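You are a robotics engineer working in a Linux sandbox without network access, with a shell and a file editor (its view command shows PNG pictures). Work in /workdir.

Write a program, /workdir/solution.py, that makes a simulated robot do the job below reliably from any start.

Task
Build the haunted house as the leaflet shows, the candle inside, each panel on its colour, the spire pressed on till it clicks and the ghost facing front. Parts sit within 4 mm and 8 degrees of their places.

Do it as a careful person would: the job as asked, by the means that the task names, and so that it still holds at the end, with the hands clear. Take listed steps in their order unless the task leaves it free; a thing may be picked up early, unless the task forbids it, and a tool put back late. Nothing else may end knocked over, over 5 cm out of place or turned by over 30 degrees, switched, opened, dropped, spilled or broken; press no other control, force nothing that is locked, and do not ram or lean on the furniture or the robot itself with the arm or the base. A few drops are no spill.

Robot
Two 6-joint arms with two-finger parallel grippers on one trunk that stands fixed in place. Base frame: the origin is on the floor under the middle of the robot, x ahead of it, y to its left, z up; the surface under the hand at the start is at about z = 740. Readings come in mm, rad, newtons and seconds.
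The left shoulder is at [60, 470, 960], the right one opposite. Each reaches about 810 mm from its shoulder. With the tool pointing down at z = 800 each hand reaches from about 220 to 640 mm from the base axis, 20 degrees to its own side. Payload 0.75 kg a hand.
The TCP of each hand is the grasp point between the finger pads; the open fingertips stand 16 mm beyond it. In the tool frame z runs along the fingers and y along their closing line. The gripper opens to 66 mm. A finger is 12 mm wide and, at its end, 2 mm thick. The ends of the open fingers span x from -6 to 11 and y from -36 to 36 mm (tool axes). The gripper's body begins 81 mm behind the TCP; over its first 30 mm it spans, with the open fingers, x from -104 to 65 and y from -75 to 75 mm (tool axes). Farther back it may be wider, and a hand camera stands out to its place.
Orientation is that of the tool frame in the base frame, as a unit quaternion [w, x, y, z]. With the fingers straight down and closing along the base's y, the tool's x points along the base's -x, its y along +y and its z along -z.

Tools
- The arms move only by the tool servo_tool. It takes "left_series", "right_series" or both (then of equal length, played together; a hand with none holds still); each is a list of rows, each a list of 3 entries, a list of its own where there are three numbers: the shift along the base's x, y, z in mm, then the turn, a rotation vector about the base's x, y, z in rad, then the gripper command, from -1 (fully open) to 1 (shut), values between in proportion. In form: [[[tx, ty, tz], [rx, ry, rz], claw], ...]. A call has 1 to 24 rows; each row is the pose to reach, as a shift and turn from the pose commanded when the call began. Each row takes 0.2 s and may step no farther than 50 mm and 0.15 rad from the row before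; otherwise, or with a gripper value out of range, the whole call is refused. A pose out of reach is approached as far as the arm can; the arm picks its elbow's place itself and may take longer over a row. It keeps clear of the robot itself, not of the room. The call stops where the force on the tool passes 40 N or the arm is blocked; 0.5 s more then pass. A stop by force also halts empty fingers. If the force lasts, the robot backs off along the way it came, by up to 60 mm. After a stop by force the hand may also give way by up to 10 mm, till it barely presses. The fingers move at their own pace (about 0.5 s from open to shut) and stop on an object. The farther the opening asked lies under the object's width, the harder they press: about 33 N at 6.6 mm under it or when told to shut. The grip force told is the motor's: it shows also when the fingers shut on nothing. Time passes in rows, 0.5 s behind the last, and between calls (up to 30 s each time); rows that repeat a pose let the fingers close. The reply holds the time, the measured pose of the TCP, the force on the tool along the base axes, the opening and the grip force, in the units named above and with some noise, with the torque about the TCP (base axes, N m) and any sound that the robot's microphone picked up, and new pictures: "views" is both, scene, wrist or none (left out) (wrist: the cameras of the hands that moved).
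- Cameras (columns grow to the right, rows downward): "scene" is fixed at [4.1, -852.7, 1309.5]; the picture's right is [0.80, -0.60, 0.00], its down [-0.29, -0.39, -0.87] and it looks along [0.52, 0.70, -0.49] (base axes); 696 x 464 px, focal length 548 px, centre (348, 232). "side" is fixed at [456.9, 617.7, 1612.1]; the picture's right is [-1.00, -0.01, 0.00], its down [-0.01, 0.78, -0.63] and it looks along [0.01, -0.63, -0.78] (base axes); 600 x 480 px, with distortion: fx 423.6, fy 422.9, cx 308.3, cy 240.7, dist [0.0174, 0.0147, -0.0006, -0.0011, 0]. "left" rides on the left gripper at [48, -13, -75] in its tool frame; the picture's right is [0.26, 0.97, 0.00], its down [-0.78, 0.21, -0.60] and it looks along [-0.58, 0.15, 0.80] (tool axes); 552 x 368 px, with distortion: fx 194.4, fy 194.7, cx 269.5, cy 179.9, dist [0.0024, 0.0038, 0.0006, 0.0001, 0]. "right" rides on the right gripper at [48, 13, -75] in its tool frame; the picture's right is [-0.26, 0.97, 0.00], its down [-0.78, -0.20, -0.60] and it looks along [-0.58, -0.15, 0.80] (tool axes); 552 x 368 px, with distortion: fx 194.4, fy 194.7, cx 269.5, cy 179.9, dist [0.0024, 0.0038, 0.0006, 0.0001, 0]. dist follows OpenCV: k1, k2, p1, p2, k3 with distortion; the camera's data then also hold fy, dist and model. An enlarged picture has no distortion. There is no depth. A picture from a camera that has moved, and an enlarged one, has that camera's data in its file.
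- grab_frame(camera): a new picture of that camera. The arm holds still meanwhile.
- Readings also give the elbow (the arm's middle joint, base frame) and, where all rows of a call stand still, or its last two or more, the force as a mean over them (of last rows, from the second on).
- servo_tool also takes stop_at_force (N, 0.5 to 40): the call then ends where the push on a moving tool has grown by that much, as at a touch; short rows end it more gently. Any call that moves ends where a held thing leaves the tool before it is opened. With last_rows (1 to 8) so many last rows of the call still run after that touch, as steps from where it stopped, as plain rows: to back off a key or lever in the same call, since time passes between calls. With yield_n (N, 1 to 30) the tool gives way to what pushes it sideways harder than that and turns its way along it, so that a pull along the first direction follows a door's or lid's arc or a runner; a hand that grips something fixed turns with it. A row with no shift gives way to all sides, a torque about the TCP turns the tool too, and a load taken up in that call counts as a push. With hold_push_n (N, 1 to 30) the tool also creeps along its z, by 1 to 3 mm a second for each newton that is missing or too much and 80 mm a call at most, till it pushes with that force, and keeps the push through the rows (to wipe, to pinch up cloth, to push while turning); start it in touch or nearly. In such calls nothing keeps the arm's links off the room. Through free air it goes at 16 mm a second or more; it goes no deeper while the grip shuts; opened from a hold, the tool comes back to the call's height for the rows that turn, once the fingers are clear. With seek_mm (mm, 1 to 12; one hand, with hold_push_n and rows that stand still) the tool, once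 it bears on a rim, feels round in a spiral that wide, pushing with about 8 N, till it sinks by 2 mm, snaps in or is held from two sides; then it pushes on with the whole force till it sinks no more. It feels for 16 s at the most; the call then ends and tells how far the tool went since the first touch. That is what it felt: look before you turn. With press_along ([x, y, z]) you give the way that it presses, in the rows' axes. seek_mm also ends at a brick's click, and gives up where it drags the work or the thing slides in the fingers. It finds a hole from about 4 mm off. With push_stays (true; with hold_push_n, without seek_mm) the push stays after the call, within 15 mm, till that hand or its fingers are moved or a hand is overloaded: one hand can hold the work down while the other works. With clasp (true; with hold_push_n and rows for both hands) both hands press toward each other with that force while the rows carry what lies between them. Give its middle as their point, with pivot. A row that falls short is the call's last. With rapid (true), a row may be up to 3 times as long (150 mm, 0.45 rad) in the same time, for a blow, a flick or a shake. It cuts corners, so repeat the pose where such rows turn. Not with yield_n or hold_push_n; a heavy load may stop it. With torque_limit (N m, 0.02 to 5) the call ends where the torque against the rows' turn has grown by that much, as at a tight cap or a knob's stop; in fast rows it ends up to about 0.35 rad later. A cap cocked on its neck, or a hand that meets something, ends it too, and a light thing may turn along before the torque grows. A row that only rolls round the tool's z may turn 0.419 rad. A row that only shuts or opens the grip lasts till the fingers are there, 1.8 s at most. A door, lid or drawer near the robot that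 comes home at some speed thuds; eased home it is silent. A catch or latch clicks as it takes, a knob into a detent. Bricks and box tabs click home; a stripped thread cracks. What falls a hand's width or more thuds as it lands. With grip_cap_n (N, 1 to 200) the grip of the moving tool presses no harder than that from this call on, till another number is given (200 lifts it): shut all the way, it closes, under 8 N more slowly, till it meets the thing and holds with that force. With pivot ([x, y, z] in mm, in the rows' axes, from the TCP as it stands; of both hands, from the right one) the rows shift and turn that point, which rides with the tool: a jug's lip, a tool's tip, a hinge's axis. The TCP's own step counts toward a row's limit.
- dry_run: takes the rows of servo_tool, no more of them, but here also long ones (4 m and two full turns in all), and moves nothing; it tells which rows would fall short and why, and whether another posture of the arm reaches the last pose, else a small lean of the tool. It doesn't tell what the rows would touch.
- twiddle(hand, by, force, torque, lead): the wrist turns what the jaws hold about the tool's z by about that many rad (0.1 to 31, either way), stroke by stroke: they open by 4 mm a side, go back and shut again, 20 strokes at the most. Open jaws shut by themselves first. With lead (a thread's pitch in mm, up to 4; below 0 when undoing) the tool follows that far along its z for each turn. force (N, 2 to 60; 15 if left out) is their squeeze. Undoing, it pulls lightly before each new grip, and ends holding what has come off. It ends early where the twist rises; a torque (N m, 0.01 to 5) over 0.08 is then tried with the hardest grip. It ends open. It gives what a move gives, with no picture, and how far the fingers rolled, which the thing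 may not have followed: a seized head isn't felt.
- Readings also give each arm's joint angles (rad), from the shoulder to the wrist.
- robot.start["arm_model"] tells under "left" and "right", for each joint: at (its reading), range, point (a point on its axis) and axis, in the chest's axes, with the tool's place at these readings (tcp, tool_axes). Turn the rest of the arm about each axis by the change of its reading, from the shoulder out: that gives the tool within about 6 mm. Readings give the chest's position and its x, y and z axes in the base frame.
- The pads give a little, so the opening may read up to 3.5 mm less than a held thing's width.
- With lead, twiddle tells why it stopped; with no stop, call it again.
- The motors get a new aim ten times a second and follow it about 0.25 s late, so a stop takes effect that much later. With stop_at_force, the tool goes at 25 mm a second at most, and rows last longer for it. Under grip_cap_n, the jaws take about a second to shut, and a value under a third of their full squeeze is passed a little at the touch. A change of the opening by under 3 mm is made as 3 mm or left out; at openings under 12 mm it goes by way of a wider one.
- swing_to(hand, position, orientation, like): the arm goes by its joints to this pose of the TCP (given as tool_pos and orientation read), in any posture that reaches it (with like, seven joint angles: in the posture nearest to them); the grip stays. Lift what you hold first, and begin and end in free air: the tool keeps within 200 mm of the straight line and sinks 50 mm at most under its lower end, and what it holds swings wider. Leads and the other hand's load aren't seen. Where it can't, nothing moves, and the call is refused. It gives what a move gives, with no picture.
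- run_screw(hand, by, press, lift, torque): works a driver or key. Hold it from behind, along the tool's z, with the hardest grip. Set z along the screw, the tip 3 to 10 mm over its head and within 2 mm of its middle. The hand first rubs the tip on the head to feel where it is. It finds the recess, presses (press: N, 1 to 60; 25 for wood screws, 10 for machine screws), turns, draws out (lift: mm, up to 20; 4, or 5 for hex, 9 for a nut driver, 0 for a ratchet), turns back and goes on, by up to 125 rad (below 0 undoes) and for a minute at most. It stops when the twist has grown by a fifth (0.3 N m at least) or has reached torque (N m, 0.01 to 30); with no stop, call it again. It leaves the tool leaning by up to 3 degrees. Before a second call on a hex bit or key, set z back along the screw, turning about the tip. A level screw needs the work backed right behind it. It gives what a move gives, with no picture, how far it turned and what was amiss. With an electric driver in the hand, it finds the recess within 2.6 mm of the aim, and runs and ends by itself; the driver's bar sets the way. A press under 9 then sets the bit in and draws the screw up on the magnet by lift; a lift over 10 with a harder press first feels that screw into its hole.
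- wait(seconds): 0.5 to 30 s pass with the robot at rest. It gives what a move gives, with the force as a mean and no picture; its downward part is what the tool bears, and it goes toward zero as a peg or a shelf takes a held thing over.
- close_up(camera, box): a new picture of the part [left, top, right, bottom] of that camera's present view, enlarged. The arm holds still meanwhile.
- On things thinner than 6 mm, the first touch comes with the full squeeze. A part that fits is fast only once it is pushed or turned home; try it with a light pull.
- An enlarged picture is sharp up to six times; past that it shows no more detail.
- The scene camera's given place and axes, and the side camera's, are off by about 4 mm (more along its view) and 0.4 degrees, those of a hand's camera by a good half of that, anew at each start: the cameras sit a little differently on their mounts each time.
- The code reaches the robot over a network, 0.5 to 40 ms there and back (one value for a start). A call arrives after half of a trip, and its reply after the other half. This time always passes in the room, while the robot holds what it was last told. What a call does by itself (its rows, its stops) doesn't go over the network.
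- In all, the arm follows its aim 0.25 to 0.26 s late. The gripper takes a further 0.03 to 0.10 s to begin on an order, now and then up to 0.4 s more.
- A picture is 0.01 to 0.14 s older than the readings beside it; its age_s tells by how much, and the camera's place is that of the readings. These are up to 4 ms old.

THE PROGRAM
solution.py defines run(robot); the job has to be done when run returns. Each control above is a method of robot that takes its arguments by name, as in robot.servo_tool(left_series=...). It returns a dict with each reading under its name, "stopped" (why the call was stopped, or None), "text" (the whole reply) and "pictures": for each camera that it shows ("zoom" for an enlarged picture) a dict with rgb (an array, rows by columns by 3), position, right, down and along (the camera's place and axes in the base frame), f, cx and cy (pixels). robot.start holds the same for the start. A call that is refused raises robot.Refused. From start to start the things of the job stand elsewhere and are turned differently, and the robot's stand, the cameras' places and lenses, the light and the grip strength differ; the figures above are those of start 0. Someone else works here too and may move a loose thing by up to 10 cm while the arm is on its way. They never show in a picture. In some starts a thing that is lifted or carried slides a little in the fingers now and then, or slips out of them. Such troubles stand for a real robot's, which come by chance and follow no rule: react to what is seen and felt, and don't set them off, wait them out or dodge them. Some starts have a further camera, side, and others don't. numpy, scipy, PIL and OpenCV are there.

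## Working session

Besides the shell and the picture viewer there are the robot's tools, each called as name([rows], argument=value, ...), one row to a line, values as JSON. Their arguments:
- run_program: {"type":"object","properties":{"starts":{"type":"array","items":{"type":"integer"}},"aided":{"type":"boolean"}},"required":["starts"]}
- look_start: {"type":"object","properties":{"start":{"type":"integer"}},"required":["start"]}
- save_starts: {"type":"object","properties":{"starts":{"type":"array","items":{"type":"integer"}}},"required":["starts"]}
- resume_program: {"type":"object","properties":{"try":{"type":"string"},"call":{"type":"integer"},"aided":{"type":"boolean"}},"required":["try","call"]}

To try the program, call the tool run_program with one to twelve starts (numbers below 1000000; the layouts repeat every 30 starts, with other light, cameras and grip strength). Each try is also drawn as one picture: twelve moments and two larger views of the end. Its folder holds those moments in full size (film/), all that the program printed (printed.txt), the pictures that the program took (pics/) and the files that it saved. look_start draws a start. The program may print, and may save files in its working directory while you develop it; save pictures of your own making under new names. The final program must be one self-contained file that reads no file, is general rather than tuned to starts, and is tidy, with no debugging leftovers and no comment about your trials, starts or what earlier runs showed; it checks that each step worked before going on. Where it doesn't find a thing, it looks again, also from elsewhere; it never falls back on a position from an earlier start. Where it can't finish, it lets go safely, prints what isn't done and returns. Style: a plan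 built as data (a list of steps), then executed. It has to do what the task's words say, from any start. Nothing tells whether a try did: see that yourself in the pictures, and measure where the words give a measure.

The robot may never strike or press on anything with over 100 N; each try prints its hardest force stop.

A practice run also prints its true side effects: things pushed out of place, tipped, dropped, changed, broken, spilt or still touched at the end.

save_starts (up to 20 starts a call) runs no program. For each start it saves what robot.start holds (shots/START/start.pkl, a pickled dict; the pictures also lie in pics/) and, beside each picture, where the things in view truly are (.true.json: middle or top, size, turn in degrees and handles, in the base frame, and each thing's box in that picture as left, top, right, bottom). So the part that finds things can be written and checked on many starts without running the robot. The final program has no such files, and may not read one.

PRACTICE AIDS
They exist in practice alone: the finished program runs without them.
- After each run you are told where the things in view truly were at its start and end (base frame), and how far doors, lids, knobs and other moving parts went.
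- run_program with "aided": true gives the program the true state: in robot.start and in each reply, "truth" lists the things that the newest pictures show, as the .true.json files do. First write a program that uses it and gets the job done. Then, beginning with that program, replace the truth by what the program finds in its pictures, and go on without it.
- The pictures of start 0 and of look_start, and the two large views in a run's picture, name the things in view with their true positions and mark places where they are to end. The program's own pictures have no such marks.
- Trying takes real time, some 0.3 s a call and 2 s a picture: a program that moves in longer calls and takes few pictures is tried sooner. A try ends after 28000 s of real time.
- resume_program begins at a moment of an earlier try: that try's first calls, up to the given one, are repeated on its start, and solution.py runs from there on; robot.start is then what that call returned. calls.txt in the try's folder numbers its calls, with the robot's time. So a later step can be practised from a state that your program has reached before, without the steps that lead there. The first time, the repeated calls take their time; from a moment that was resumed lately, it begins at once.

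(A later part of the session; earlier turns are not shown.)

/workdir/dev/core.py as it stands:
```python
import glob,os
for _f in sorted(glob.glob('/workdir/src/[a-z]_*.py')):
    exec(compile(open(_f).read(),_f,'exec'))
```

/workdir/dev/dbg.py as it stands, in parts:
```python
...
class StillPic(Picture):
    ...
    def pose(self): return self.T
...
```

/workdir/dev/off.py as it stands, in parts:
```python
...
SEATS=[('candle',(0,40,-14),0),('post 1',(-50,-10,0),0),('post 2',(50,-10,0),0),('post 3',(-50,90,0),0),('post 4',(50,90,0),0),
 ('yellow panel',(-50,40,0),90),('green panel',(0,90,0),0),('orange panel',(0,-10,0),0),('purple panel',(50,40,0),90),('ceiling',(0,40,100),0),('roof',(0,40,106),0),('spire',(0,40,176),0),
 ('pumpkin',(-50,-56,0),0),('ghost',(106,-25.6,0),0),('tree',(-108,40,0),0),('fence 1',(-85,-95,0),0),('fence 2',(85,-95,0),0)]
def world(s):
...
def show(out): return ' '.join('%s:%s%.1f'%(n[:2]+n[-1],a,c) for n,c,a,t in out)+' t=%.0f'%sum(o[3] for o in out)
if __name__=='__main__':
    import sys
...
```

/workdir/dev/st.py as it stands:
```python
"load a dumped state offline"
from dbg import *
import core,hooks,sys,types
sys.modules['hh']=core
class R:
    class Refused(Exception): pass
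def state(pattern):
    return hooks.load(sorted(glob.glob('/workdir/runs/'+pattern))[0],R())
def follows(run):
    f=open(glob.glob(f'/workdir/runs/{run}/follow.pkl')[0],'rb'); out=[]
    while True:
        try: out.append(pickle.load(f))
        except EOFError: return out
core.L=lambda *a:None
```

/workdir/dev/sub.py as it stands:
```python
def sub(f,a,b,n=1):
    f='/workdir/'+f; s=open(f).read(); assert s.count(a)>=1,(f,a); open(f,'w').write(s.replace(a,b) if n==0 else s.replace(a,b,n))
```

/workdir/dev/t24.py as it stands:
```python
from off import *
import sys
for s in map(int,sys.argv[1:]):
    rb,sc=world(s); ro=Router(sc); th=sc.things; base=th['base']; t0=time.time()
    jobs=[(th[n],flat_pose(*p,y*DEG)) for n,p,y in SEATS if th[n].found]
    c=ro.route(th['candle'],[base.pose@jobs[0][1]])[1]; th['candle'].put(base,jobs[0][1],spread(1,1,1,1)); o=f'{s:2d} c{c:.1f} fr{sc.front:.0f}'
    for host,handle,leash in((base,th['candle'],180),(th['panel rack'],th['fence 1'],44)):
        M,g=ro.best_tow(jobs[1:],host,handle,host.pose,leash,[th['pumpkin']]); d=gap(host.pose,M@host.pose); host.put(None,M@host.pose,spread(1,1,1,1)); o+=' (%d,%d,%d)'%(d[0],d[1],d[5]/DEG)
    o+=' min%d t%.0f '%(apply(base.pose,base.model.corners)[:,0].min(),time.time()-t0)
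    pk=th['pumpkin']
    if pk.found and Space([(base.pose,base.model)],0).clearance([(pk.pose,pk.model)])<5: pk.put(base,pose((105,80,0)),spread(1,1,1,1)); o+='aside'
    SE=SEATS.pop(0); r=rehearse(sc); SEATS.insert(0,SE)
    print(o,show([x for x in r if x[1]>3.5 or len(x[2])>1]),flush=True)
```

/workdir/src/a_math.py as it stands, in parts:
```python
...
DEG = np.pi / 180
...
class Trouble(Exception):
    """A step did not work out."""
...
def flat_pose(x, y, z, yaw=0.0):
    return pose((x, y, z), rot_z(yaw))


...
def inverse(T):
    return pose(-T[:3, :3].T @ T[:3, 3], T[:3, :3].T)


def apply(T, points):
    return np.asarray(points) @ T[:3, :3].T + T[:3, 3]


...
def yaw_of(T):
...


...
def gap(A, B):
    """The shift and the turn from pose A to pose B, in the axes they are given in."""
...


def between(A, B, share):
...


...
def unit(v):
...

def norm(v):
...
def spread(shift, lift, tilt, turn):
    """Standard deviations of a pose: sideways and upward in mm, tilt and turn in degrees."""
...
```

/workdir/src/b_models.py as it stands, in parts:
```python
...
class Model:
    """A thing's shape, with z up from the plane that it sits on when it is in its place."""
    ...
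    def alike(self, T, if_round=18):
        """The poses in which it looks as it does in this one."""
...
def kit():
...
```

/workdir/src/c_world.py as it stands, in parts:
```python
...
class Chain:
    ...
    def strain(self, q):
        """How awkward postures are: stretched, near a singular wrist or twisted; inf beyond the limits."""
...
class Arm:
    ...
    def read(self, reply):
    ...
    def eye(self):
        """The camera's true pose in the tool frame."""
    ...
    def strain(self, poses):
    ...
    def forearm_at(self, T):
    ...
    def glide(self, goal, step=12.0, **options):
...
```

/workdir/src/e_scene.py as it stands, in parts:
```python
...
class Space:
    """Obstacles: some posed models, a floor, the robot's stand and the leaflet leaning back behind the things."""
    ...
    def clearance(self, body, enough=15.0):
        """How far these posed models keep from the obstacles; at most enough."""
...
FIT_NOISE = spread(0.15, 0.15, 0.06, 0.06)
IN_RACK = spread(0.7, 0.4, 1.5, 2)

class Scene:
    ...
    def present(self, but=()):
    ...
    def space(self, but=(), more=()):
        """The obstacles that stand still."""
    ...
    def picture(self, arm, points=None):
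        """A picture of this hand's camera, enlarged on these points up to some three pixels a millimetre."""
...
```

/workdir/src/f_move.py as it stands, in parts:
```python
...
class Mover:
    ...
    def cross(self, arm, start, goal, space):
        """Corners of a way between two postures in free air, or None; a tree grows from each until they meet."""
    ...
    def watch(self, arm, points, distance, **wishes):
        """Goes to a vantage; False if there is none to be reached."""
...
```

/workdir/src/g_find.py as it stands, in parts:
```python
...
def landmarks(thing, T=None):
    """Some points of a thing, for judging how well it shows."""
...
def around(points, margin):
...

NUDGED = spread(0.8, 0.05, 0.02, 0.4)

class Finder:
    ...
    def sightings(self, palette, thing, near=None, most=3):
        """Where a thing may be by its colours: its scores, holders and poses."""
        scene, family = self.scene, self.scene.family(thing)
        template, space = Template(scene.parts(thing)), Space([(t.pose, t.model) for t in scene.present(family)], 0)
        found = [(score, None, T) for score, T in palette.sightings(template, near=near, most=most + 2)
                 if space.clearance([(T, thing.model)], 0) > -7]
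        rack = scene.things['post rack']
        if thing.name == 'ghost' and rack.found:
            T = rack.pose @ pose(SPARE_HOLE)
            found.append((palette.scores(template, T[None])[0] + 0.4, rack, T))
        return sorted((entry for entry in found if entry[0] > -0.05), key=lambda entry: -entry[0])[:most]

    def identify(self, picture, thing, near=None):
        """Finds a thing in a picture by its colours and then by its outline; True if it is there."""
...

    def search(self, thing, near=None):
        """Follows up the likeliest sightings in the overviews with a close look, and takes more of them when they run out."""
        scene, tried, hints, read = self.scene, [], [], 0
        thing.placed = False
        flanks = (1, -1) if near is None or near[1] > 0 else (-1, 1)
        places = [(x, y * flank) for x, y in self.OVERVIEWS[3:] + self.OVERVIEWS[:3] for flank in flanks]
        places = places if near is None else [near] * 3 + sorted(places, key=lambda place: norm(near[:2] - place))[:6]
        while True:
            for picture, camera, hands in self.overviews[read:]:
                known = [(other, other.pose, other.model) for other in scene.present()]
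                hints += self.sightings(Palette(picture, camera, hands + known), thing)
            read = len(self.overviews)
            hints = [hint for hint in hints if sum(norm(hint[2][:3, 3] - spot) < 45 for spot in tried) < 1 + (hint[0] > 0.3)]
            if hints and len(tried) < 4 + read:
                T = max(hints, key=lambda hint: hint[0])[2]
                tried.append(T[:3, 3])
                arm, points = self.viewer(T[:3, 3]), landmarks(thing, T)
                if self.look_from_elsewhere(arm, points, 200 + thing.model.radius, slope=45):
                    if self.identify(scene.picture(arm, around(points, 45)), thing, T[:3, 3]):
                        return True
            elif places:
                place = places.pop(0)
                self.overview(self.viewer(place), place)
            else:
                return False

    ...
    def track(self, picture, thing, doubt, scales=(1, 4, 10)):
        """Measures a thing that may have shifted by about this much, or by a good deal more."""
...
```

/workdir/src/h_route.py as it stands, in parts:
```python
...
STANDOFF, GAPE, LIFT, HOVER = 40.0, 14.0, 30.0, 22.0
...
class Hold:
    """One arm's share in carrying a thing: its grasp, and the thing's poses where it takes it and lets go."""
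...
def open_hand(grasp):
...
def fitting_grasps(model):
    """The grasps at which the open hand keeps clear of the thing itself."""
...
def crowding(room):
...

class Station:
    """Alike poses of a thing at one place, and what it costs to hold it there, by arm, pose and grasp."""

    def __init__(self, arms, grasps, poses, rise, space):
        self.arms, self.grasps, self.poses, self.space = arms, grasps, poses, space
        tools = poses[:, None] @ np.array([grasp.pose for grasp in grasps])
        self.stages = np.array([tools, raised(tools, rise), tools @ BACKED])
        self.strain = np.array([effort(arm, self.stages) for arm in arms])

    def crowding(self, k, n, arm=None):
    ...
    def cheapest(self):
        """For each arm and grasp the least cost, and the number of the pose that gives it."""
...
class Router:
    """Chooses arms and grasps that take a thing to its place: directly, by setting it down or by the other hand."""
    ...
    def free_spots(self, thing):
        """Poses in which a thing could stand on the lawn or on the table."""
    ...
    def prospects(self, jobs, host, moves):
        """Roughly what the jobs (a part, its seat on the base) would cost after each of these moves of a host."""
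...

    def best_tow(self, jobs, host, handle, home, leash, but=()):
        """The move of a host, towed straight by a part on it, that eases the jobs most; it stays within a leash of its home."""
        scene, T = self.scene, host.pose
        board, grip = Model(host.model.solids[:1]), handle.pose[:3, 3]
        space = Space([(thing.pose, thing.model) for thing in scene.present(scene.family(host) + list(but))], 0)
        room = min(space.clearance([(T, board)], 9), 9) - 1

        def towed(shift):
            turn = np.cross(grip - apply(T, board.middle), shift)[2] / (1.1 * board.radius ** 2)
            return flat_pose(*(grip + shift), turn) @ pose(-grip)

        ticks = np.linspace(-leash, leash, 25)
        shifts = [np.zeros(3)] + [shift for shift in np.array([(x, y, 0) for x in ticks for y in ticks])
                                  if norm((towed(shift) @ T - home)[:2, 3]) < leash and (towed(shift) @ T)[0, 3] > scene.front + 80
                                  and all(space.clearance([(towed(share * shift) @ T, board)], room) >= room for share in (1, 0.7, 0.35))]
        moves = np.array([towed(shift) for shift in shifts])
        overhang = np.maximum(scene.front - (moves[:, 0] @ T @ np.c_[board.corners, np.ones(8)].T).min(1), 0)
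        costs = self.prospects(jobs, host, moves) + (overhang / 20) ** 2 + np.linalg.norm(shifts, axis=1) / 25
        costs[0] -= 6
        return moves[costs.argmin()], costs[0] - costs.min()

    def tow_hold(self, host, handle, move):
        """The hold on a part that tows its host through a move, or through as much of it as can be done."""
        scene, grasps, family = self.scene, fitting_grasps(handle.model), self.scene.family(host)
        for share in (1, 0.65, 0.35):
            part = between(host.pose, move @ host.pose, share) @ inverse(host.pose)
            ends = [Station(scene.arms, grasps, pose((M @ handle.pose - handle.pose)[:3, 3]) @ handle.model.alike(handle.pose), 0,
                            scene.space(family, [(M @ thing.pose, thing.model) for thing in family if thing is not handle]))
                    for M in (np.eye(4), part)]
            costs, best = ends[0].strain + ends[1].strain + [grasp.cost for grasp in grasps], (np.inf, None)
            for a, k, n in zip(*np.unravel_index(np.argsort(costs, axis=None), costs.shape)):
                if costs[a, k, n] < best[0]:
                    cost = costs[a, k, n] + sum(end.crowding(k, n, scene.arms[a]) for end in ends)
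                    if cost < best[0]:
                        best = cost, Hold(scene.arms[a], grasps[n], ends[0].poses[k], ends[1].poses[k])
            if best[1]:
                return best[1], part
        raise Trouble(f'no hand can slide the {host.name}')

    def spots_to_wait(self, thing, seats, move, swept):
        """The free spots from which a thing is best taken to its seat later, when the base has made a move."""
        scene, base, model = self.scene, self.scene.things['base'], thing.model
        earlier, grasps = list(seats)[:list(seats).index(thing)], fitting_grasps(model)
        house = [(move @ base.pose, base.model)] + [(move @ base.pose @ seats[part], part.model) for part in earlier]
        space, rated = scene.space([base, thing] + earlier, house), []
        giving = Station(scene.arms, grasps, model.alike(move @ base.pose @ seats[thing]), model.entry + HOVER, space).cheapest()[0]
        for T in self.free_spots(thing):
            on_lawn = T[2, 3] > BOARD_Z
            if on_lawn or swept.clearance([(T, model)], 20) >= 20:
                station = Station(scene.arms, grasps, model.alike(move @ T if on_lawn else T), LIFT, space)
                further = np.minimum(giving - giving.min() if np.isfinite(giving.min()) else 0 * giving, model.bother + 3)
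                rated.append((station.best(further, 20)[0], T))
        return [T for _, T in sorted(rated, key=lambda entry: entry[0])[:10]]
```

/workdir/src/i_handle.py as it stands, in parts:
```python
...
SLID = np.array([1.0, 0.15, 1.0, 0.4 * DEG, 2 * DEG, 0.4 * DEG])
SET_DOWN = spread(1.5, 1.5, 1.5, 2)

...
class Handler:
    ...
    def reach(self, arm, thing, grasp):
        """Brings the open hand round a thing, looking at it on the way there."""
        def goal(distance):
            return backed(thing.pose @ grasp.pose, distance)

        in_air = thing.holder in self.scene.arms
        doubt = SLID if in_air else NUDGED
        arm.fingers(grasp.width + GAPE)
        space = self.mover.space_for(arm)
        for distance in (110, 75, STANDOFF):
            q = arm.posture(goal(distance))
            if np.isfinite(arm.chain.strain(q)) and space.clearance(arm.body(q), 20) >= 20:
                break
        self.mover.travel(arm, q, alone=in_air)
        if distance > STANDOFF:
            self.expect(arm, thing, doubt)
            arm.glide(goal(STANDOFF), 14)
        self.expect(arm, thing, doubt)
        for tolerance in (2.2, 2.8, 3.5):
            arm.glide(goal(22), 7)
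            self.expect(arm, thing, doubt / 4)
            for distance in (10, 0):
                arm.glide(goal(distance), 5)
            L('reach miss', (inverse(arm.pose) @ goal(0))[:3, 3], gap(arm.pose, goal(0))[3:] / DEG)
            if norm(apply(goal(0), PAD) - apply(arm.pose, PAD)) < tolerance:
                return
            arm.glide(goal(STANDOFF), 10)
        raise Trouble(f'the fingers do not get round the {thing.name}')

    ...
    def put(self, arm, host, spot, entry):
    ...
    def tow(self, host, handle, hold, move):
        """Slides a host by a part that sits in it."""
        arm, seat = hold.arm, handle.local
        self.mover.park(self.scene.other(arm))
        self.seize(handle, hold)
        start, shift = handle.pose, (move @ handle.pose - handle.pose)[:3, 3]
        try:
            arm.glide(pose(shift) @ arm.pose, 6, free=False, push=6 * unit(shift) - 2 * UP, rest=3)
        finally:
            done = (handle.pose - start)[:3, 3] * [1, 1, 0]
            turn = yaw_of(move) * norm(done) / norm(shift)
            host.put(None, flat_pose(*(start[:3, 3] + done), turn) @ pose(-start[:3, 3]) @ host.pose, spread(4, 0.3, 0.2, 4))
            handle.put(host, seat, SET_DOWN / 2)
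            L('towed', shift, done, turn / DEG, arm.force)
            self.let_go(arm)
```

```bash
cd /workdir/dev && python - <<'E'
from sub import sub
sub('src/g_find.py',"T[None])[0] + 0.4, rack, T))","T[None])[0] + 0.3, rack, T))")
sub('src/g_find.py',"""                    if self.identify(scene.picture(arm, around(points, 45)), thing, T[:3, 3]):
                        return True
""","""                    if self.identify(scene.picture(arm, around(points, 45)), thing, T[:3, 3]) and self.confirm(arm, thing):
                        return True
""")
sub('src/g_find.py',"""    def search(self, thing, near=None):""","""    def confirm(self, arm, thing):
        \"\"\"Whether a thing that was just found also shows along another line of sight; if not, it is forgotten.\"\"\"
        seen = [self.sight(arm, thing)]
        for slope in (40, 55):
            if self.mover.watch(arm, landmarks(thing), 180 + thing.model.radius, slope=slope, bias=away_from(seen)):
                if self.track(self.scene.picture(arm, around(landmarks(thing), 45)), thing, NUDGED, (1, 4)):
                    return True
                seen.append(self.sight(arm, thing))
        thing.placed = len(seen) == 1
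        return thing.placed

    def sight(self, arm, thing):
        return unit(apply(thing.pose, thing.model.middle) - (arm.pose @ arm.eye)[:3, 3])

    def search(self, thing, near=None):""")
sub('src/g_find.py',"""NUDGED = spread""","""def away_from(seen):
    \"\"\"A bias against lines of sight that have been used.\"\"\"
    return lambda sights: sum((4 * np.exp(4 * (sights @ sight - 1)) for sight in seen), np.zeros(len(sights)))


NUDGED = spread""")
sub('src/e_scene.py',"IN_RACK = spread(0.7, 0.4, 1.5, 2)","IN_RACK = spread(0.7, 0.4, 2.2, 2)")
E
cat > t50.py <<'E'
from st import *
from off import Fake
import sys
b=state(sys.argv[1]); sc=b.scene; t=sc.things[sys.argv[2]]
for n,x in sc.things.items():
    if x.holder is None or x.holder.name!='base': print(n,x.pose[:3,3].round(),round(yaw_of(x.pose)/DEG))
print(sc.back,sc.front)
g=fitting_grasps(t.model); sp=sc.space(but=[t]); S=Station(sc.arms,g,t.model.alike(t.pose),LIFT,sp)
print(S.cheapest()[0].round(1))
for a in (0,1):
  for n in range(len(g)):
    for k in range(len(S.poses)):
        if np.isfinite(S.strain[a,k,n]):
            print(a,k,n,'strain %.1f'%S.strain[a,k,n],'z',S.stages[0,k,n][:3,2].round(2),[round(sp.clearance([(T,open_hand(g[n]))]),1) for T in S.stages[:,k,n]],[round(sp.clearance([sc.arms[a].forearm_at(T)]),1) for T in S.stages[:,k,n]])
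E
python t50.py '023_start9/state/*install_pumpkin*' pumpkin; tail -12 ../runs/023_start9/log.txt
```

```text
base [351.   6. 772.] 168
post rack [ 523. -300.  760.] -91
panel rack [491. 279. 760.] -89
fence 1 [420. 216. 760.] -89
fence 2 [492. 217. 760.] -89
tree [564. 218. 761.] -89
pumpkin [ 607. -400.  740.] 2
ghost [ 520. -472.  752.] 1
637.4741853211931 219.50830686100926
[[inf inf inf inf inf inf inf inf inf inf inf inf inf inf inf]
 [inf inf inf 1.2 1.2 1.3 1.1 0.9 1.  1.2 1.4 1.4 inf inf inf]]
1 6 0 strain 0.2 z [ 0.5  -0.8  -0.34] [np.float64(-49.8), np.float64(-20.9), np.float64(-36.1)] [15.0, 15.0, 15.0]
1 7 0 strain 0.2 z [ 0.74 -0.58 -0.34] [np.float64(-49.8), np.float64(-19.8), np.float64(-36.1)] [15.0, 15.0, 15.0]
1 8 0 strain 0.4 z [ 0.89 -0.29 -0.34] [np.float64(-49.8), np.float64(-19.8), np.float64(-36.2)] [15.0, 15.0, 15.0]
1 9 0 strain 0.7 z [ 0.94  0.03 -0.34] [np.float64(-49.9), np.float64(-19.9), np.float64(-36.2)] [15.0, 15.0, 15.0]
1 10 0 strain 0.6 z [ 0.87  0.35 -0.34] [np.float64(-49.9), np.float64(-19.9), np.float64(-36.2)] [15.0, 15.0, 15.0]
1 11 0 strain 0.4 z [ 0.7   0.63 -0.34] [np.float64(-49.9), np.float64(-19.9), np.float64(-36.2)] [15.0, 15.0, 15.0]
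1 12 0 strain 0.2 z [ 0.44  0.83 -0.34] [np.float64(-49.9), np.float64(-19.9), np.float64(-36.2)] [15.0, 15.0, 15.0]
1 6 1 strain 0.1 z [ 0.46 -0.73 -0.5 ] [np.float64(-26.1), np.float64(-11.2), np.float64(-18.8)] [15.0, 15.0, 15.0]
1 7 1 strain 0.2 z [ 0.68 -0.53 -0.5 ] [np.float64(-26.1), np.float64(-11.2), np.float64(-18.1)] [15.0, 15.0, 15.0]
1 8 1 strain 0.4 z [ 0.82 -0.27 -0.5 ] [np.float64(-26.1), np.float64(-11.2), np.float64(-17.6)] [15.0, 15.0, 15.0]
1 9 1 strain 0.8 z [ 0.87  0.03 -0.5 ] [np.float64(-26.1), np.float64(-10.8), np.float64(-18.1)] [15.0, 15.0, 15.0]
1 10 1 strain 0.6 z [ 0.8   0.32 -0.5 ] [np.float64(-26.2), np.float64(-0.7), np.float64(-11.4)] [15.0, 15.0, 15.0]
1 11 1 strain 0.3 z [ 0.64  0.58 -0.5 ] [np.float64(-26.2), np.float64(-14.2), np.float64(-6.2)] [15.0, 15.0, 15.0]
1 12 1 strain 0.2 z [ 0.41  0.76 -0.5 ] [np.float64(-26.2), np.float64(3.1), np.float64(-11.2)] [15.0, 15.0, 15.0]
1 13 1 strain 0.2 z [ 0.12  0.86 -0.5 ] [np.float64(-26.2), np.float64(0.9), np.float64(-6.2)] [15.0, 15.0, 15.0]
1 5 2 strain 0.3 z [ 0.16 -0.75 -0.64] [np.float64(-1.0), np.float64(7.3), np.float64(3.6)] [15.0, 15.0, 15.0]
1 6 2 strain 0.1 z [ 0.41 -0.65 -0.64] [np.float64(-13.8), np.float64(6.8), np.float64(3.8)] [15.0, 15.0, 15.0]
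1 7 2 strain 0.2 z [ 0.6  -0.47 -0.64] [np.float64(-12.1), np.float64(6.9), np.float64(3.9)] [15.0, 15.0, 15.0]
1 8 2 strain 0.8 z [ 0.73 -0.24 -0.64] [np.float64(-13.8), np.float64(7.0), np.float64(4.2)] [15.0, 15.0, 15.0]
1 9 2 strain 2.4 z [ 0.77  0.03 -0.64] [np.float64(-14.3), np.float64(7.1), np.float64(4.5)] [15.0, 15.0, 15.0]
1 10 2 strain 1.7 z [ 0.71  0.29 -0.64] [np.float64(-4.1), np.float64(3.6), np.float64(3.6)] [15.0, 15.0, 15.0]
1 11 2 strain 0.4 z [ 0.57  0.51 -0.64] [np.float64(-20.4), np.float64(-3.7), np.float64(8.2)] [15.0, 15.0, 15.0]
1 12 2 strain 0.2 z [ 0.36  0.68 -0.64] [np.float64(-1.2), np.float64(8.8), np.float64(1.7)] [15.0, 15.0, 15.0]
1 13 2 strain 0.1 z [ 0.11  0.76 -0.64] [np.float64(-7.2), np.float64(8.6), np.float64(10.7)] [15.0, 15.0, 15.0]
1 5 3 strain 0.1 z [ 0.13 -0.63 -0.77] [np.float64(3.9), 15.0, 15.0] [15.0, 15.0, 15.0]
1 6 3 strain 0.1 z [ 0.34 -0.55 -0.77] [np.float64(3.5), 15.0, 15.0] [15.0, 15.0, 15.0]
1 7 3 strain 0.1 z [ 0.51 -0.4  -0.77] [np.float64(4.1), 15.0, 15.0] [15.0, 15.0, 15.0]
1 8 3 strain 1.3 z [ 0.61 -0.2  -0.77] [np.float64(4.0), 15.0, 15.0] [15.0, 15.0, 15.0]
1 10 3 strain 2.8 z [ 0.6   0.24 -0.77] [np.float64(-0.7), np.float64(13.0), 15.0] [15.0, 15.0, 15.0]
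1 11 3 strain 0.6 z [ 0.48  0.43 -0.77] [np.float64(-13.5), np.float64(9.5), 15.0] [15.0, 15.0, 15.0]
1 12 3 strain 0.2 z [ 0.3   0.57 -0.77] [np.float64(5.8), 15.0, 15.0] [15.0, 15.0, 15.0]
1 13 3 strain 0.1 z [ 0.09  0.64 -0.77] [np.float64(-1.0), np.float64(14.6), 15.0] [15.0, 15.0, 15.0]
1 5 4 strain 0.1 z [ 0.1  -0.49 -0.87] [np.float64(4.2), 15.0, 15.0] [15.0, 15.0, 15.0]
1 6 4 strain 0.1 z [ 0.26 -0.42 -0.87] [np.float64(5.6), 15.0, 15.0] [15.0, 15.0, 15.0]
1 7 4 strain 0.1 z [ 0.39 -0.31 -0.87] [np.float64(5.6), 15.0, 15.0] [15.0, 15.0, 15.0]
1 8 4 strain 0.9 z [ 0.48 -0.15 -0.87] [np.float64(5.6), 15.0, 15.0] [15.0, 15.0, 15.0]
1 9 4 strain 2.4 z [ 0.5   0.02 -0.87] [np.float64(5.6), 15.0, 15.0] [15.0, 15.0, 15.0]
1 10 4 strain 1.8 z [ 0.46  0.19 -0.87] [np.float64(4.5), 15.0, 15.0] [15.0, 15.0, 15.0]
1 11 4 strain 0.5 z [ 0.37  0.33 -0.87] [np.float64(-1.1), 15.0, 15.0] [15.0, 15.0, 15.0]
1 12 4 strain 0.2 z [ 0.24  0.44 -0.87] [np.float64(5.2), 15.0, 15.0] [15.0, 15.0, 15.0]
1 13 4 strain 0.1 z [ 0.07  0.5  -0.87] [np.float64(3.8), 15.0, 15.0] [15.0, 15.0, 15.0]
1 14 4 strain 0.5 z [-0.1   0.49 -0.87] [np.float64(-17.4), np.float64(-1.8), np.float64(-3.5)] [15.0, 15.0, 15.0]
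1 4 5 strain 0.8 z [-0.05 -0.34 -0.94] [np.float64(-7.1), np.float64(8.5), np.float64(10.5)] [15.0, 15.0, 15.0]
1 5 5 strain 0.1 z [ 0.07 -0.33 -0.94] [np.float64(4.5), 15.0, 15.0] [15.0, 15.0, 15.0]
1 6 5 strain 0.1 z [ 0.18 -0.29 -0.94] [np.float64(5.4), 15.0, 15.0] [15.0, 15.0, 15.0]
1 7 5 strain 0.2 z [ 0.27 -0.21 -0.94] [np.float64(5.7), 15.0, 15.0] [15.0, 15.0, 15.0]
1 8 5 strain 0.3 z [ 0.33 -0.11 -0.94] [np.float64(5.7), 15.0, 15.0] [15.0, 15.0, 15.0]
1 9 5 strain 0.6 z [ 0.34  0.01 -0.94] [np.float64(5.7), 15.0, 15.0] [15.0, 15.0, 15.0]
1 10 5 strain 0.5 z [ 0.32  0.13 -0.94] [np.float64(5.7), 15.0, 15.0] [15.0, 15.0, 15.0]
1 11 5 strain 0.2 z [ 0.25  0.23 -0.94] [np.float64(5.7), 15.0, 15.0] [15.0, 15.0, 15.0]
1 12 5 strain 0.2 z [ 0.16  0.3  -0.94] [np.float64(4.9), 15.0, 15.0] [15.0, 15.0, 15.0]
1 13 5 strain 0.1 z [ 0.05  0.34 -0.94] [np.float64(4.2), 15.0, 15.0] [15.0, 15.0, 15.0]
1 14 5 strain 0.2 z [-0.07  0.33 -0.94] [np.float64(-9.7), np.float64(5.9), np.float64(7.0)] [15.0, 15.0, 15.0]
1 15 5 strain 2.2 z [-0.18  0.29 -0.94] [np.float64(-23.1), np.float64(-7.5), np.float64(-10.8)] [15.0, 15.0, 15.0]
1 2 6 strain 1.8 z [-0.13 -0.12 -0.98] [np.float64(-27.2), np.float64(-11.6), np.float64(-11.8)] [15.0, 15.0, 15.0]
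1 3 6 strain 0.7 z [-0.08 -0.15 -0.98] [np.float64(-6.0), np.float64(9.6), np.float64(11.2)] [15.0, 15.0, 15.0]
1 4 6 strain 0.2 z [-0.02 -0.17 -0.98] [np.float64(-1.1), np.float64(14.5), 15.0] [15.0, 15.0, 15.0]
1 5 6 strain 0.1 z [ 0.04 -0.17 -0.98] [np.float64(4.0), 15.0, 15.0] [15.0, 15.0, 15.0]
1 6 6 strain 0.1 z [ 0.09 -0.15 -0.98] [np.float64(5.4), 15.0, 15.0] [15.0, 15.0, 15.0]
1 7 6 strain 0.2 z [ 0.14 -0.11 -0.98] [np.float64(6.2), 15.0, 15.0] [15.0, 15.0, 15.0]
1 8 6 strain 0.3 z [ 0.17 -0.05 -0.98] [np.float64(6.2), 15.0, 15.0] [15.0, 15.0, 15.0]
1 9 6 strain 0.3 z [ 0.17  0.01 -0.98] [np.float64(6.2), 15.0, 15.0] [15.0, 15.0, 15.0]
1 10 6 strain 0.3 z [ 0.16  0.07 -0.98] [np.float64(6.2), 15.0, 15.0] [15.0, 15.0, 15.0]
1 11 6 strain 0.3 z [ 0.13  0.12 -0.98] [np.float64(6.2), 15.0, 15.0] [15.0, 15.0, 15.0]
1 12 6 strain 0.2 z [ 0.08  0.15 -0.98] [np.float64(4.8), 15.0, 15.0] [15.0, 15.0, 15.0]
1 13 6 strain 0.1 z [ 0.02  0.17 -0.98] [np.float64(4.2), 15.0, 15.0] [15.0, 15.0, 15.0]
1 14 6 strain 0.1 z [-0.04  0.17 -0.98] [np.float64(-2.8), np.float64(12.8), 15.0] [15.0, 15.0, 15.0]
1 15 6 strain 0.4 z [-0.09  0.15 -0.98] [np.float64(-5.7), np.float64(9.9), np.float64(11.1)] [15.0, 15.0, 15.0]
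1 16 6 strain 1.1 z [-0.14  0.11 -0.98] [np.float64(-31.3), np.float64(-15.7), np.float64(-16.3)] [15.0, 15.0, 15.0]
1 17 6 strain 2.3 z [-0.16  0.05 -0.98] [np.float64(-44.1), np.float64(-28.5), np.float64(-30.2)] [15.0, 15.0, 15.0]
1 0 7 strain 0.0 z [ 0.  0. -1.] [np.float64(-17.2), np.float64(-1.6), np.float64(3.6)] [15.0, 15.0, 15.0]
1 1 7 strain 0.0 z [ 0.  0. -1.] [np.float64(-17.6), np.float64(-2.0), np.float64(3.2)] [15.0, 15.0, 15.0]
1 2 7 strain 0.0 z [ 0.  0. -1.] [np.float64(-5.0), np.float64(10.6), 15.0] [15.0, 15.0, 15.0]
1 3 7 strain 0.0 z [ 0.  0. -1.] [np.float64(3.7), 15.0, 15.0] [15.0, 15.0, 15.0]
1 4 7 strain 0.1 z [ 0.  0. -1.] [np.float64(3.8), 15.0, 15.0] [15.0, 15.0, 15.0]
1 5 7 strain 0.1 z [ 0.  0. -1.] [np.float64(3.7), 15.0, 15.0] [15.0, 15.0, 15.0]
1 6 7 strain 0.1 z [ 0.  0. -1.] [np.float64(5.6), 15.0, 15.0] [15.0, 15.0, 15.0]
1 7 7 strain 0.2 z [ 0.  0. -1.] [np.float64(7.0), 15.0, 15.0] [15.0, 15.0, 15.0]
1 8 7 strain 0.3 z [ 0.  0. -1.] [np.float64(7.0), 15.0, 15.0] [15.0, 15.0, 15.0]
1 9 7 strain 0.3 z [ 0.  0. -1.] [np.float64(7.0), 15.0, 15.0] [15.0, 15.0, 15.0]
1 11 7 strain 0.3 z [ 0.  0. -1.] [np.float64(7.0), 15.0, 15.0] [15.0, 15.0, 15.0]
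1 12 7 strain 0.2 z [ 0.  0. -1.] [np.float64(5.0), 15.0, 15.0] [15.0, 15.0, 15.0]
1 13 7 strain 0.2 z [ 0.  0. -1.] [np.float64(3.8), 15.0, 15.0] [15.0, 15.0, 15.0]
1 14 7 strain 0.1 z [ 0.  0. -1.] [np.float64(3.1), 15.0, 15.0] [15.0, 15.0, 15.0]
1 15 7 strain 0.1 z [ 0.  0. -1.] [np.float64(4.7), 15.0, 15.0] [15.0, 15.0, 15.0]
1 16 7 strain 0.0 z [ 0.  0. -1.] [np.float64(-8.4), np.float64(7.2), np.float64(12.4)] [15.0, 15.0, 15.0]
1 17 7 strain 0.0 z [ 0.  0. -1.] [np.float64(-18.6), np.float64(-3.0), np.float64(2.2)] [15.0, 15.0, 15.0]
1 0 8 strain 0.0 z [ 0.17  0.01 -0.98] [np.float64(6.1), 15.0, 15.0] [15.0, 15.0, 15.0]
1 1 8 strain 0.0 z [ 0.16  0.07 -0.98] [np.float64(6.1), 15.0, 15.0] [15.0, 15.0, 15.0]
1 2 8 strain 0.0 z [ 0.13  0.12 -0.98] [np.float64(6.1), 15.0, 15.0] [15.0, 15.0, 15.0]
1 3 8 strain 0.0 z [ 0.08  0.15 -0.98] [np.float64(5.0), 15.0, 15.0] [15.0, 15.0, 15.0]
1 4 8 strain 0.1 z [ 0.02  0.17 -0.98] [np.float64(4.2), 15.0, 15.0] [15.0, 15.0, 15.0]
1 5 8 strain 0.1 z [-0.04  0.17 -0.98] [np.float64(0.7), 15.0, 15.0] [15.0, 15.0, 15.0]
1 6 8 strain 0.4 z [-0.09  0.15 -0.98] [np.float64(0.8), 15.0, 15.0] [15.0, 15.0, 15.0]
1 7 8 strain 1.0 z [-0.14  0.11 -0.98] [np.float64(-5.3), np.float64(10.3), np.float64(9.7)] [15.0, 15.0, 15.0]
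1 12 8 strain 0.7 z [-0.08 -0.15 -0.98] [np.float64(0.7), 15.0, 15.0] [15.0, 15.0, 15.0]
1 13 8 strain 0.3 z [-0.02 -0.17 -0.98] [np.float64(1.7), 15.0, 15.0] [15.0, 15.0, 15.0]
1 14 8 strain 0.1 z [ 0.04 -0.17 -0.98] [np.float64(4.0), 15.0, 15.0] [15.0, 15.0, 15.0]
1 15 8 strain 0.1 z [ 0.09 -0.15 -0.98] [np.float64(5.6), 15.0, 15.0] [15.0, 15.0, 15.0]
1 16 8 strain 0.0 z [ 0.14 -0.11 -0.98] [np.float64(6.1), 15.0, 15.0] [15.0, 15.0, 15.0]
1 17 8 strain 0.0 z [ 0.17 -0.05 -0.98] [np.float64(6.1), 15.0, 15.0] [15.0, 15.0, 15.0]
1 0 9 strain 0.2 z [ 0.34  0.01 -0.94] [np.float64(5.5), 15.0, 15.0] [15.0, 15.0, 15.0]
1 1 9 strain 0.1 z [ 0.32  0.13 -0.94] [np.float64(5.5), 15.0, 15.0] [15.0, 15.0, 15.0]
1 2 9 strain 0.0 z [ 0.25  0.23 -0.94] [np.float64(5.5), 15.0, 15.0] [15.0, 15.0, 15.0]
1 3 9 strain 0.1 z [ 0.16  0.3  -0.94] [np.float64(5.0), 15.0, 15.0] [15.0, 15.0, 15.0]
1 4 9 strain 0.1 z [ 0.05  0.34 -0.94] [np.float64(4.2), 15.0, 15.0] [15.0, 15.0, 15.0]
1 5 9 strain 0.2 z [-0.07  0.33 -0.94] [np.float64(-5.2), np.float64(10.4), np.float64(11.5)] [15.0, 15.0, 15.0]
1 6 9 strain 2.0 z [-0.18  0.29 -0.94] [np.float64(-8.7), np.float64(6.9), np.float64(3.6)] [15.0, 15.0, 15.0]
1 13 9 strain 0.8 z [-0.05 -0.34 -0.94] [np.float64(-3.4), np.float64(12.2), np.float64(14.3)] [15.0, 15.0, 15.0]
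1 14 9 strain 0.1 z [ 0.07 -0.33 -0.94] [np.float64(4.5), 15.0, 15.0] [15.0, 15.0, 15.0]
1 15 9 strain 0.1 z [ 0.18 -0.29 -0.94] [np.float64(5.5), 15.0, 15.0] [15.0, 15.0, 15.0]
1 16 9 strain 0.1 z [ 0.27 -0.21 -0.94] [np.float64(5.5), 15.0, 15.0] [15.0, 15.0, 15.0]
1 17 9 strain 0.1 z [ 0.33 -0.11 -0.94] [np.float64(5.5), 15.0, 15.0] [15.0, 15.0, 15.0]
1 0 10 strain 1.9 z [ 0.5   0.02 -0.87] [np.float64(5.3), 15.0, 15.0] [15.0, 15.0, 15.0]
1 1 10 strain 1.5 z [ 0.46  0.19 -0.87] [np.float64(2.8), np.float64(13.9), np.float64(12.6)] [15.0, 15.0, 15.0]
1 2 10 strain 0.3 z [ 0.37  0.33 -0.87] [np.float64(3.6), 15.0, np.float64(11.6)] [15.0, 15.0, 15.0]
1 3 10 strain 0.1 z [ 0.24  0.44 -0.87] [np.float64(5.3), np.float64(12.8), np.float64(14.4)] [15.0, 15.0, 15.0]
1 4 10 strain 0.2 z [ 0.07  0.5  -0.87] [np.float64(3.8), 15.0, 15.0] [15.0, 15.0, 15.0]
1 5 10 strain 0.5 z [-0.1   0.49 -0.87] [np.float64(-12.1), np.float64(3.5), np.float64(1.8)] [15.0, 15.0, 15.0]
1 14 10 strain 0.2 z [ 0.1  -0.49 -0.87] [np.float64(4.1), 15.0, 15.0] [15.0, 15.0, 15.0]
1 15 10 strain 0.2 z [ 0.26 -0.42 -0.87] [np.float64(5.3), 15.0, 15.0] [15.0, 15.0, 15.0]
1 16 10 strain 0.1 z [ 0.39 -0.31 -0.87] [np.float64(5.3), 15.0, 15.0] [15.0, 15.0, 15.0]
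1 17 10 strain 0.8 z [ 0.48 -0.15 -0.87] [np.float64(5.3), 15.0, 15.0] [15.0, 15.0, 15.0]
1 1 11 strain 2.9 z [ 0.6   0.24 -0.77] [np.float64(-3.9), np.float64(3.6), np.float64(2.9)] [15.0, 15.0, 15.0]
1 2 11 strain 0.6 z [ 0.48  0.43 -0.77] [np.float64(-7.2), np.float64(6.5), np.float64(-2.2)] [15.0, 15.0, 15.0]
1 3 11 strain 0.2 z [ 0.3   0.57 -0.77] [np.float64(2.8), np.float64(6.6), np.float64(7.1)] [15.0, 15.0, 15.0]
1 4 11 strain 0.2 z [ 0.09  0.64 -0.77] [np.float64(1.7), 15.0, 15.0] [15.0, 15.0, 15.0]
1 14 11 strain 0.2 z [ 0.13 -0.63 -0.77] [np.float64(3.8), 15.0, 15.0] [15.0, 15.0, 15.0]
1 15 11 strain 0.2 z [ 0.34 -0.55 -0.77] [np.float64(5.5), 15.0, 15.0] [15.0, 15.0, 15.0]
1 16 11 strain 0.2 z [ 0.51 -0.4  -0.77] [np.float64(5.5), 15.0, 15.0] [15.0, 15.0, 15.0]
1 17 11 strain 1.4 z [ 0.61 -0.2  -0.77] [np.float64(5.5), 15.0, 15.0] [15.0, 15.0, 15.0]
1 1 12 strain 2.0 z [ 0.71  0.29 -0.64] [np.float64(-5.3), np.float64(-2.5), np.float64(-1.1)] [15.0, 15.0, 15.0]
1 2 12 strain 0.5 z [ 0.57  0.51 -0.64] [np.float64(-11.1), np.float64(-7.7), np.float64(-11.5)] [15.0, 15.0, 15.0]
1 3 12 strain 0.3 z [ 0.36  0.68 -0.64] [np.float64(0.6), np.float64(3.2), np.float64(2.0)] [15.0, 15.0, 15.0]
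1 4 12 strain 0.2 z [ 0.11  0.76 -0.64] [np.float64(-3.3), np.float64(12.3), np.float64(13.4)] [15.0, 15.0, 15.0]
1 14 12 strain 0.4 z [ 0.16 -0.75 -0.64] [np.float64(2.5), 15.0, np.float64(14.5)] [15.0, 15.0, 15.0]
1 15 12 strain 0.3 z [ 0.41 -0.65 -0.64] [np.float64(-5.4), 15.0, np.float64(14.5)] [15.0, 15.0, 15.0]
1 16 12 strain 0.3 z [ 0.6  -0.47 -0.64] [np.float64(-5.3), 15.0, np.float64(14.4)] [15.0, 15.0, 15.0]
1 17 12 strain 1.0 z [ 0.73 -0.24 -0.64] [np.float64(-5.4), 15.0, np.float64(14.8)] [15.0, 15.0, 15.0]
1 1 13 strain 1.0 z [ 0.8   0.32 -0.5 ] [np.float64(-9.3), np.float64(-4.8), np.float64(-11.4)] [15.0, 15.0, 15.0]
1 2 13 strain 0.5 z [ 0.64  0.58 -0.5 ] [np.float64(-17.5), np.float64(-11.7), np.float64(-8.6)] [15.0, 15.0, 15.0]
1 3 13 strain 0.4 z [ 0.41  0.76 -0.5 ] [np.float64(-3.2), np.float64(2.4), np.float64(-11.2)] [15.0, 15.0, 15.0]
1 4 13 strain 0.3 z [ 0.12  0.86 -0.5 ] [np.float64(-9.3), np.float64(6.3), np.float64(5.9)] [15.0, 15.0, 15.0]
1 15 13 strain 0.3 z [ 0.46 -0.73 -0.5 ] [np.float64(-11.1), np.float64(6.3), np.float64(-2.0)] [15.0, 15.0, 15.0]
1 16 13 strain 0.4 z [ 0.68 -0.53 -0.5 ] [np.float64(-11.4), np.float64(6.0), np.float64(-2.1)] [15.0, 15.0, 15.0]
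1 17 13 strain 0.7 z [ 0.82 -0.27 -0.5 ] [np.float64(-11.2), np.float64(6.1), np.float64(-1.9)] [15.0, 15.0, 15.0]
1 1 14 strain 0.9 z [ 0.87  0.35 -0.34] [np.float64(-18.4), np.float64(-6.1), np.float64(-11.4)] [15.0, 15.0, 15.0]
1 2 14 strain 0.6 z [ 0.7   0.63 -0.34] [np.float64(-28.4), np.float64(-11.9), np.float64(-9.1)] [15.0, 15.0, 15.0]
1 3 14 strain 0.4 z [ 0.44  0.83 -0.34] [np.float64(-18.4), np.float64(-1.4), np.float64(-11.3)] [15.0, 15.0, 15.0]
1 15 14 strain 0.4 z [ 0.5  -0.8  -0.34] [np.float64(-18.4), np.float64(-7.8), np.float64(-12.1)] [15.0, 15.0, 15.0]
1 16 14 strain 0.5 z [ 0.74 -0.58 -0.34] [np.float64(-18.4), np.float64(-7.7), np.float64(-8.6)] [15.0, 15.0, 15.0]
1203 TROUBLE there is no way to move the pumpkin
1205 route pumpkin inf ['left']
1205 TROUBLE there is no way to move the pumpkin
1207 route pumpkin inf ['left']
1207 TROUBLE there is no way to move the pumpkin
1209 route pumpkin inf ['left']
1209 TROUBLE there is no way to move the pumpkin
1210 route pumpkin inf ['left']
1210 TROUBLE there is no way to move the pumpkin
1212 route pumpkin inf ['left']
1212 TROUBLE there is no way to move the pumpkin
1228 END 508 cpu 77
```

```bash
cd /workdir/dev && cat > t50.py <<'E'
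from st import *
import sys,time
b=state(sys.argv[1]); sc=b.scene; t=sc.things[sys.argv[2]]; m=t.model=kit()[t.name]
g=fitting_grasps(m); sp=sc.space(but=[t]); ro=b.router
print('take',Station(sc.arms,g,m.alike(t.pose),LIFT,sp).cheapest()[0].round(1).tolist())
print('give',Station(sc.arms,g,m.alike(b.base.pose@b.seats[t]),m.entry+HOVER,sp).cheapest()[0].round(1).tolist())
for T in ro.free_spots(t):
    print(T[:3,3].round(),Station(sc.arms,g,m.alike(T),LIFT,sp).cheapest()[0].min(1).round(1))
E
python t50.py '023_start9/state/*install_pumpkin*' pumpkin
```

```text
take [[inf, inf, inf, inf, inf, inf, inf, inf, inf, inf, inf, inf, inf, inf, inf], [inf, inf, inf, 1.2, 1.2, 1.3, 1.1, 0.9, 1.0, 1.2, 1.4, 1.4, inf, inf, inf]]
give [[inf, 2.5, 2.4, 2.2, inf, inf, inf, inf, inf, 1.9, 1.5, 1.4, 1.4, 1.6, inf], [inf, inf, inf, inf, inf, inf, inf, inf, inf, inf, inf, inf, inf, inf, inf]]
[232. -50. 772.] [inf inf]
[243.   4. 772.] [inf inf]
[310.  74. 772.] [ 1. inf]
[366.  76. 772.] [1.3 inf]
[461.  18. 772.] [1.2 2.6]
[ 439. -100.  772.] [inf 1.2]
[ 245. -300.  740.] [inf 0.9]
[ 245. -240.  740.] [inf 0.9]
[ 245. -180.  740.] [inf  1.]
[245. 240. 740.] [0.9 inf]
[245. 300. 740.] [ 1. inf]
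[ 305. -300.  740.] [inf 0.9]
[ 305. -240.  740.] [inf 0.8]
[ 305. -180.  740.] [inf 0.9]
[305. 240. 740.] [0.9 inf]
[305. 300. 740.] [0.9 inf]
[ 365. -300.  740.] [inf 0.7]
[ 365. -240.  740.] [inf 0.7]
[ 365. -180.  740.] [inf  1.]
[ 545. -120.  740.] [inf 1.1]
[545. -60. 740.] [inf 1.3]
```

```bash
cd /workdir/dev && python - <<'E'
from sub import sub
import re
s=open('/workdir/src/h_route.py').read()
a=s.index("    def best_tow("); b=s.index("    def spots_to_wait(")
new='''    def best_tow(self, jobs, host, handle, home, leash, but=()):
        """The move of a host, towed by a part on it, that eases the jobs most, and by how much.

        It stays within a leash of its home. A flat handle turns it at will; behind a round one it trails.
        """
        scene, T = self.scene, host.pose
        board, grip = Model(host.model.solids[:1]), handle.pose[:3, 3]
        space = Space([(thing.pose, thing.model) for thing in scene.present(scene.family(host) + list(but))], 0, scene.back + 10)
        room, lever = min(space.clearance([(T, board)], 9), 9) - 1, grip - apply(T, board.middle)
        ticks = np.linspace(-leash, leash, 13 if handle.model.turns else 25)
        shifts = np.array([(x, y, 0) for x in ticks for y in ticks])
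        if handle.model.turns:
            turns = [turn for turn in np.arange(-20, 21, 4) * DEG if norm(gap(home, flat_pose(0, 0, 0, turn) @ T)[3:]) < 21 * DEG]
            moves = [flat_pose(*(T[:3, 3] + shift), turn) @ pose(-T[:3, 3]) for shift in shifts for turn in turns]
        else:
            moves = [flat_pose(*(grip + shift), np.cross(lever, shift)[2] / (1.1 * board.radius ** 2)) @ pose(-grip) for shift in shifts]
        moves = np.array([np.eye(4)] + [
            move for move in moves if norm((move @ T - home)[:2, 3]) < leash and (move @ T)[0, 3] > scene.front + 80
            and all(space.clearance([(between(T, move @ T, share), board)], room) >= room for share in (1, 0.7, 0.35))])
        corners = (moves @ T @ np.c_[board.corners, np.ones(8)].T)[:, :3]
        overhang = np.maximum(scene.front - corners[:, 0].min(1), 0)
        costs = self.prospects(jobs, host, moves) + (overhang / 20) ** 2 + np.linalg.norm(corners - corners[0], axis=1).mean(1) / 25
        costs[0] -= 8
        return moves[costs.argmin()], costs[0] - costs.min()

    def tow_hold(self, host, handle, move):
        """The hold on a part that tows its host through a move, or through as much of it as can be done."""
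        scene, grasps, family = self.scene, fitting_grasps(handle.model), self.scene.family(host)
        for share in (1, 0.65, 0.35):
            part = between(host.pose, move @ host.pose, share) @ inverse(host.pose)
            ends = [Station(scene.arms, grasps, towing(handle, M) @ handle.model.alike(handle.pose), 0,
                            scene.space(family, [(M @ thing.pose, thing.model) for thing in family if thing is not handle]))
                    for M in (np.eye(4), part)]
            costs, best = ends[0].strain + ends[1].strain + [grasp.cost for grasp in grasps], (np.inf, None)
            for a, k, n in zip(*np.unravel_index(np.argsort(costs, axis=None), costs.shape)):
                if costs[a, k, n] < best[0]:
                    cost = costs[a, k, n] + sum(end.crowding(k, n, scene.arms[a]) for end in ends)
                    if cost < best[0]:
                        best = cost, Hold(scene.arms[a], grasps[n], ends[0].poses[k], ends[1].poses[k])
            if best[1]:
                return best[1], part
        raise Trouble(f'no hand can slide the {host.name}')

'''
s=s[:a]+new+s[b:]
s=s.replace('''class Station:''','''def towing(handle, move):
    """The hand's move that tows a host by this handle through the given one."""
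    return move if handle.model.turns else pose((move @ handle.pose - handle.pose)[:3, 3])


class Station:''')
open('/workdir/src/h_route.py','w').write(s)
sub('src/i_handle.py',"""            arm.glide(pose(shift) @ arm.pose, 6,""","""            arm.glide(towing(handle, move) @ arm.pose, 6,""")
sub('src/i_handle.py',"""            turn = yaw_of(move) * norm(done) / norm(shift)
""","""            turn = gap(start, handle.pose)[5] if handle.model.turns else yaw_of(move) * norm(done) / norm(shift)
""")
sub('src/i_handle.py',"doubt = SLID if in_air else NUDGED","doubt = SLID if in_air else NUDGED if thing.holder is None else WOBBLED")
sub('src/i_handle.py',"SET_DOWN = spread(1.5, 1.5, 1.5, 2)","SET_DOWN, WOBBLED = spread(1.5, 1.5, 1.5, 2), spread(0.8, 0.05, 0.3, 0.4)")
E
sed -i 's/44)):/42)):/' t24.py
(python t24.py 1 10 26 12 > /tmp/a.txt 2>&1 &  python t24.py 17 4 29 2 > /tmp/b.txt 2>&1; wait); cat /tmp/a.txt /tmp/b.txt
```

```text
 1 c2.6 fr285 (0,0,0) (-35,7,16) min298 t7  yel:lr9.8 ght:linf tre:lr4.9 fe1:lr5.0 t=2
10 c4.2 fr306 (-114,58,-8) (-28,14,12) min225 t7  yel:l4.6 grl:l3.9 tre:lr10.4 fe1:l3.7 t=1
26 c2.6 fr295 (-100,-14,6) (-35,14,16) min248 t6  ght:rr8.9 fe1:lr5.1 fe2:lr9.7 t=1
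12 c3.3 fr304 (-119,28,2) (0,0,0) min272 t6   t=0
17 c2.8 fr248 (-100,-28,-6) (0,0,0) min194 t6  grl:lr9.7 tre:linf t=1
 4 c2.4 fr252 (-90,57,-3) (0,0,0) min237 t8 aside pun:lr10.4 ght:rl7.4 fe1:lr5.0 t=2
29 c2.8 fr240 (-149,41,-4) (0,0,0) min237 t6  ght:rl7.8 tre:lr4.7 fe1:lr4.8 t=2
 2 c2.8 fr234 (-104,85,5) (0,0,0) min220 t7 aside pun:r3.9 t=0
```

```bash
cd /workdir/dev && cat > t51.py <<'E'
from off import *
import sys
def prepared(s,upto):
    rb,sc=world(s); ro=Router(sc); th=sc.things; base=th['base']
    jobs=[(th[n],flat_pose(*p,y*DEG)) for n,p,y in SEATS if th[n].found]
    th['candle'].put(base,jobs[0][1],spread(1,1,1,1))
    for host,handle,leash in((base,th['candle'],180),(th['panel rack'],th['fence 1'],42)):
        M,g=ro.best_tow(jobs[1:],host,handle,host.pose,leash,[th['pumpkin']]); host.put(None,M@host.pose,spread(1,1,1,1))
    for t,T in jobs:
        if t.name==upto: return sc,ro,t,base.pose@T
        t.put(base,T,spread(1,1,1,1))
def fin(c,g): 
    return [[(tuple(g[n].pose[:3,3].round().astype(int).tolist()),round(np.degrees(np.arctan2(g[n].pose[0,2],-g[n].pose[2,2]))),round(float(c[a,n]),1)) for n in np.argsort(c[a])[:12] if np.isfinite(c[a,n])] for a in (0,1)]
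if __name__=='__main__':
    sc,ro,t,seat=prepared(int(sys.argv[1]),sys.argv[2]); m=t.model; g=fitting_grasps(m); sp=sc.space(but=[t])
    print(t.pose[:3,3].round(),seat[:3,3].round(),round(yaw_of(seat)/DEG),sc.things['base'].pose[:3,3].round())
    print('take',fin(Station(sc.arms,g,m.alike(t.pose),LIFT,sp).cheapest()[0],g))
    print('give',fin(Station(sc.arms,g,m.alike(seat),m.entry+HOVER,sp).cheapest()[0],g))
E
python t51.py 17 tree; python t51.py 1 ghost
```

```text
[599. 249. 760.] [479. -33. 772.] -160 [363. -32. 772.]
take [[((10, 0, 91), 30, 0.1), ((0, 0, 59), 20, 0.1), ((-1, 0, 82), 30, 0.1), ((-12, 0, 91), 30, 0.1), ((-1, 0, 59), 30, 0.1), ((6, 0, 34), -40, 0.1), ((6, 0, 57), -30, 0.1), ((17, 0, 89), -30, 0.1), ((6, 0, 56), -40, 0.1), ((6, 0, 80), -30, 0.1), ((17, 0, 88), -40, 0.1), ((6, 0, 79), -40, 0.1)], []]
give [[], [((12, 0, 91), 10, 3.7)]]
[ 520. -576.  758.] [442.  32. 772.] 88 [413. -73. 772.]
take [[], [((0, 10, 32), -108, 0.8), ((0, 9, 25), -180, 0.8), ((0, 10, 28), -18, 0.8), ((0, 10, 30), -180, 0.9), ((0, 9, 35), 0, 1.0), ((0, 7, 37), 0, 1.2), ((0, 10, 30), 0, 1.2), ((0, 10, 33), 0, 1.4)]]
give [[((0, 0, 40), -15, 0.0), ((0, 0, 40), -15, 0.1), ((3, 0, 40), -30, 0.1), ((3, -1, 40), -29, 0.1), ((6, -4, 37), -27, 0.1), ((7, -2, 37), -29, 0.1), ((3, 1, 40), -29, 0.1), ((2, -1, 40), -27, 0.1), ((9, 0, 35), -45, 0.2), ((7, 0, 37), -30, 0.2), ((5, -3, 39), -41, 0.2), ((5, -1, 39), -44, 0.2)], []]
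```

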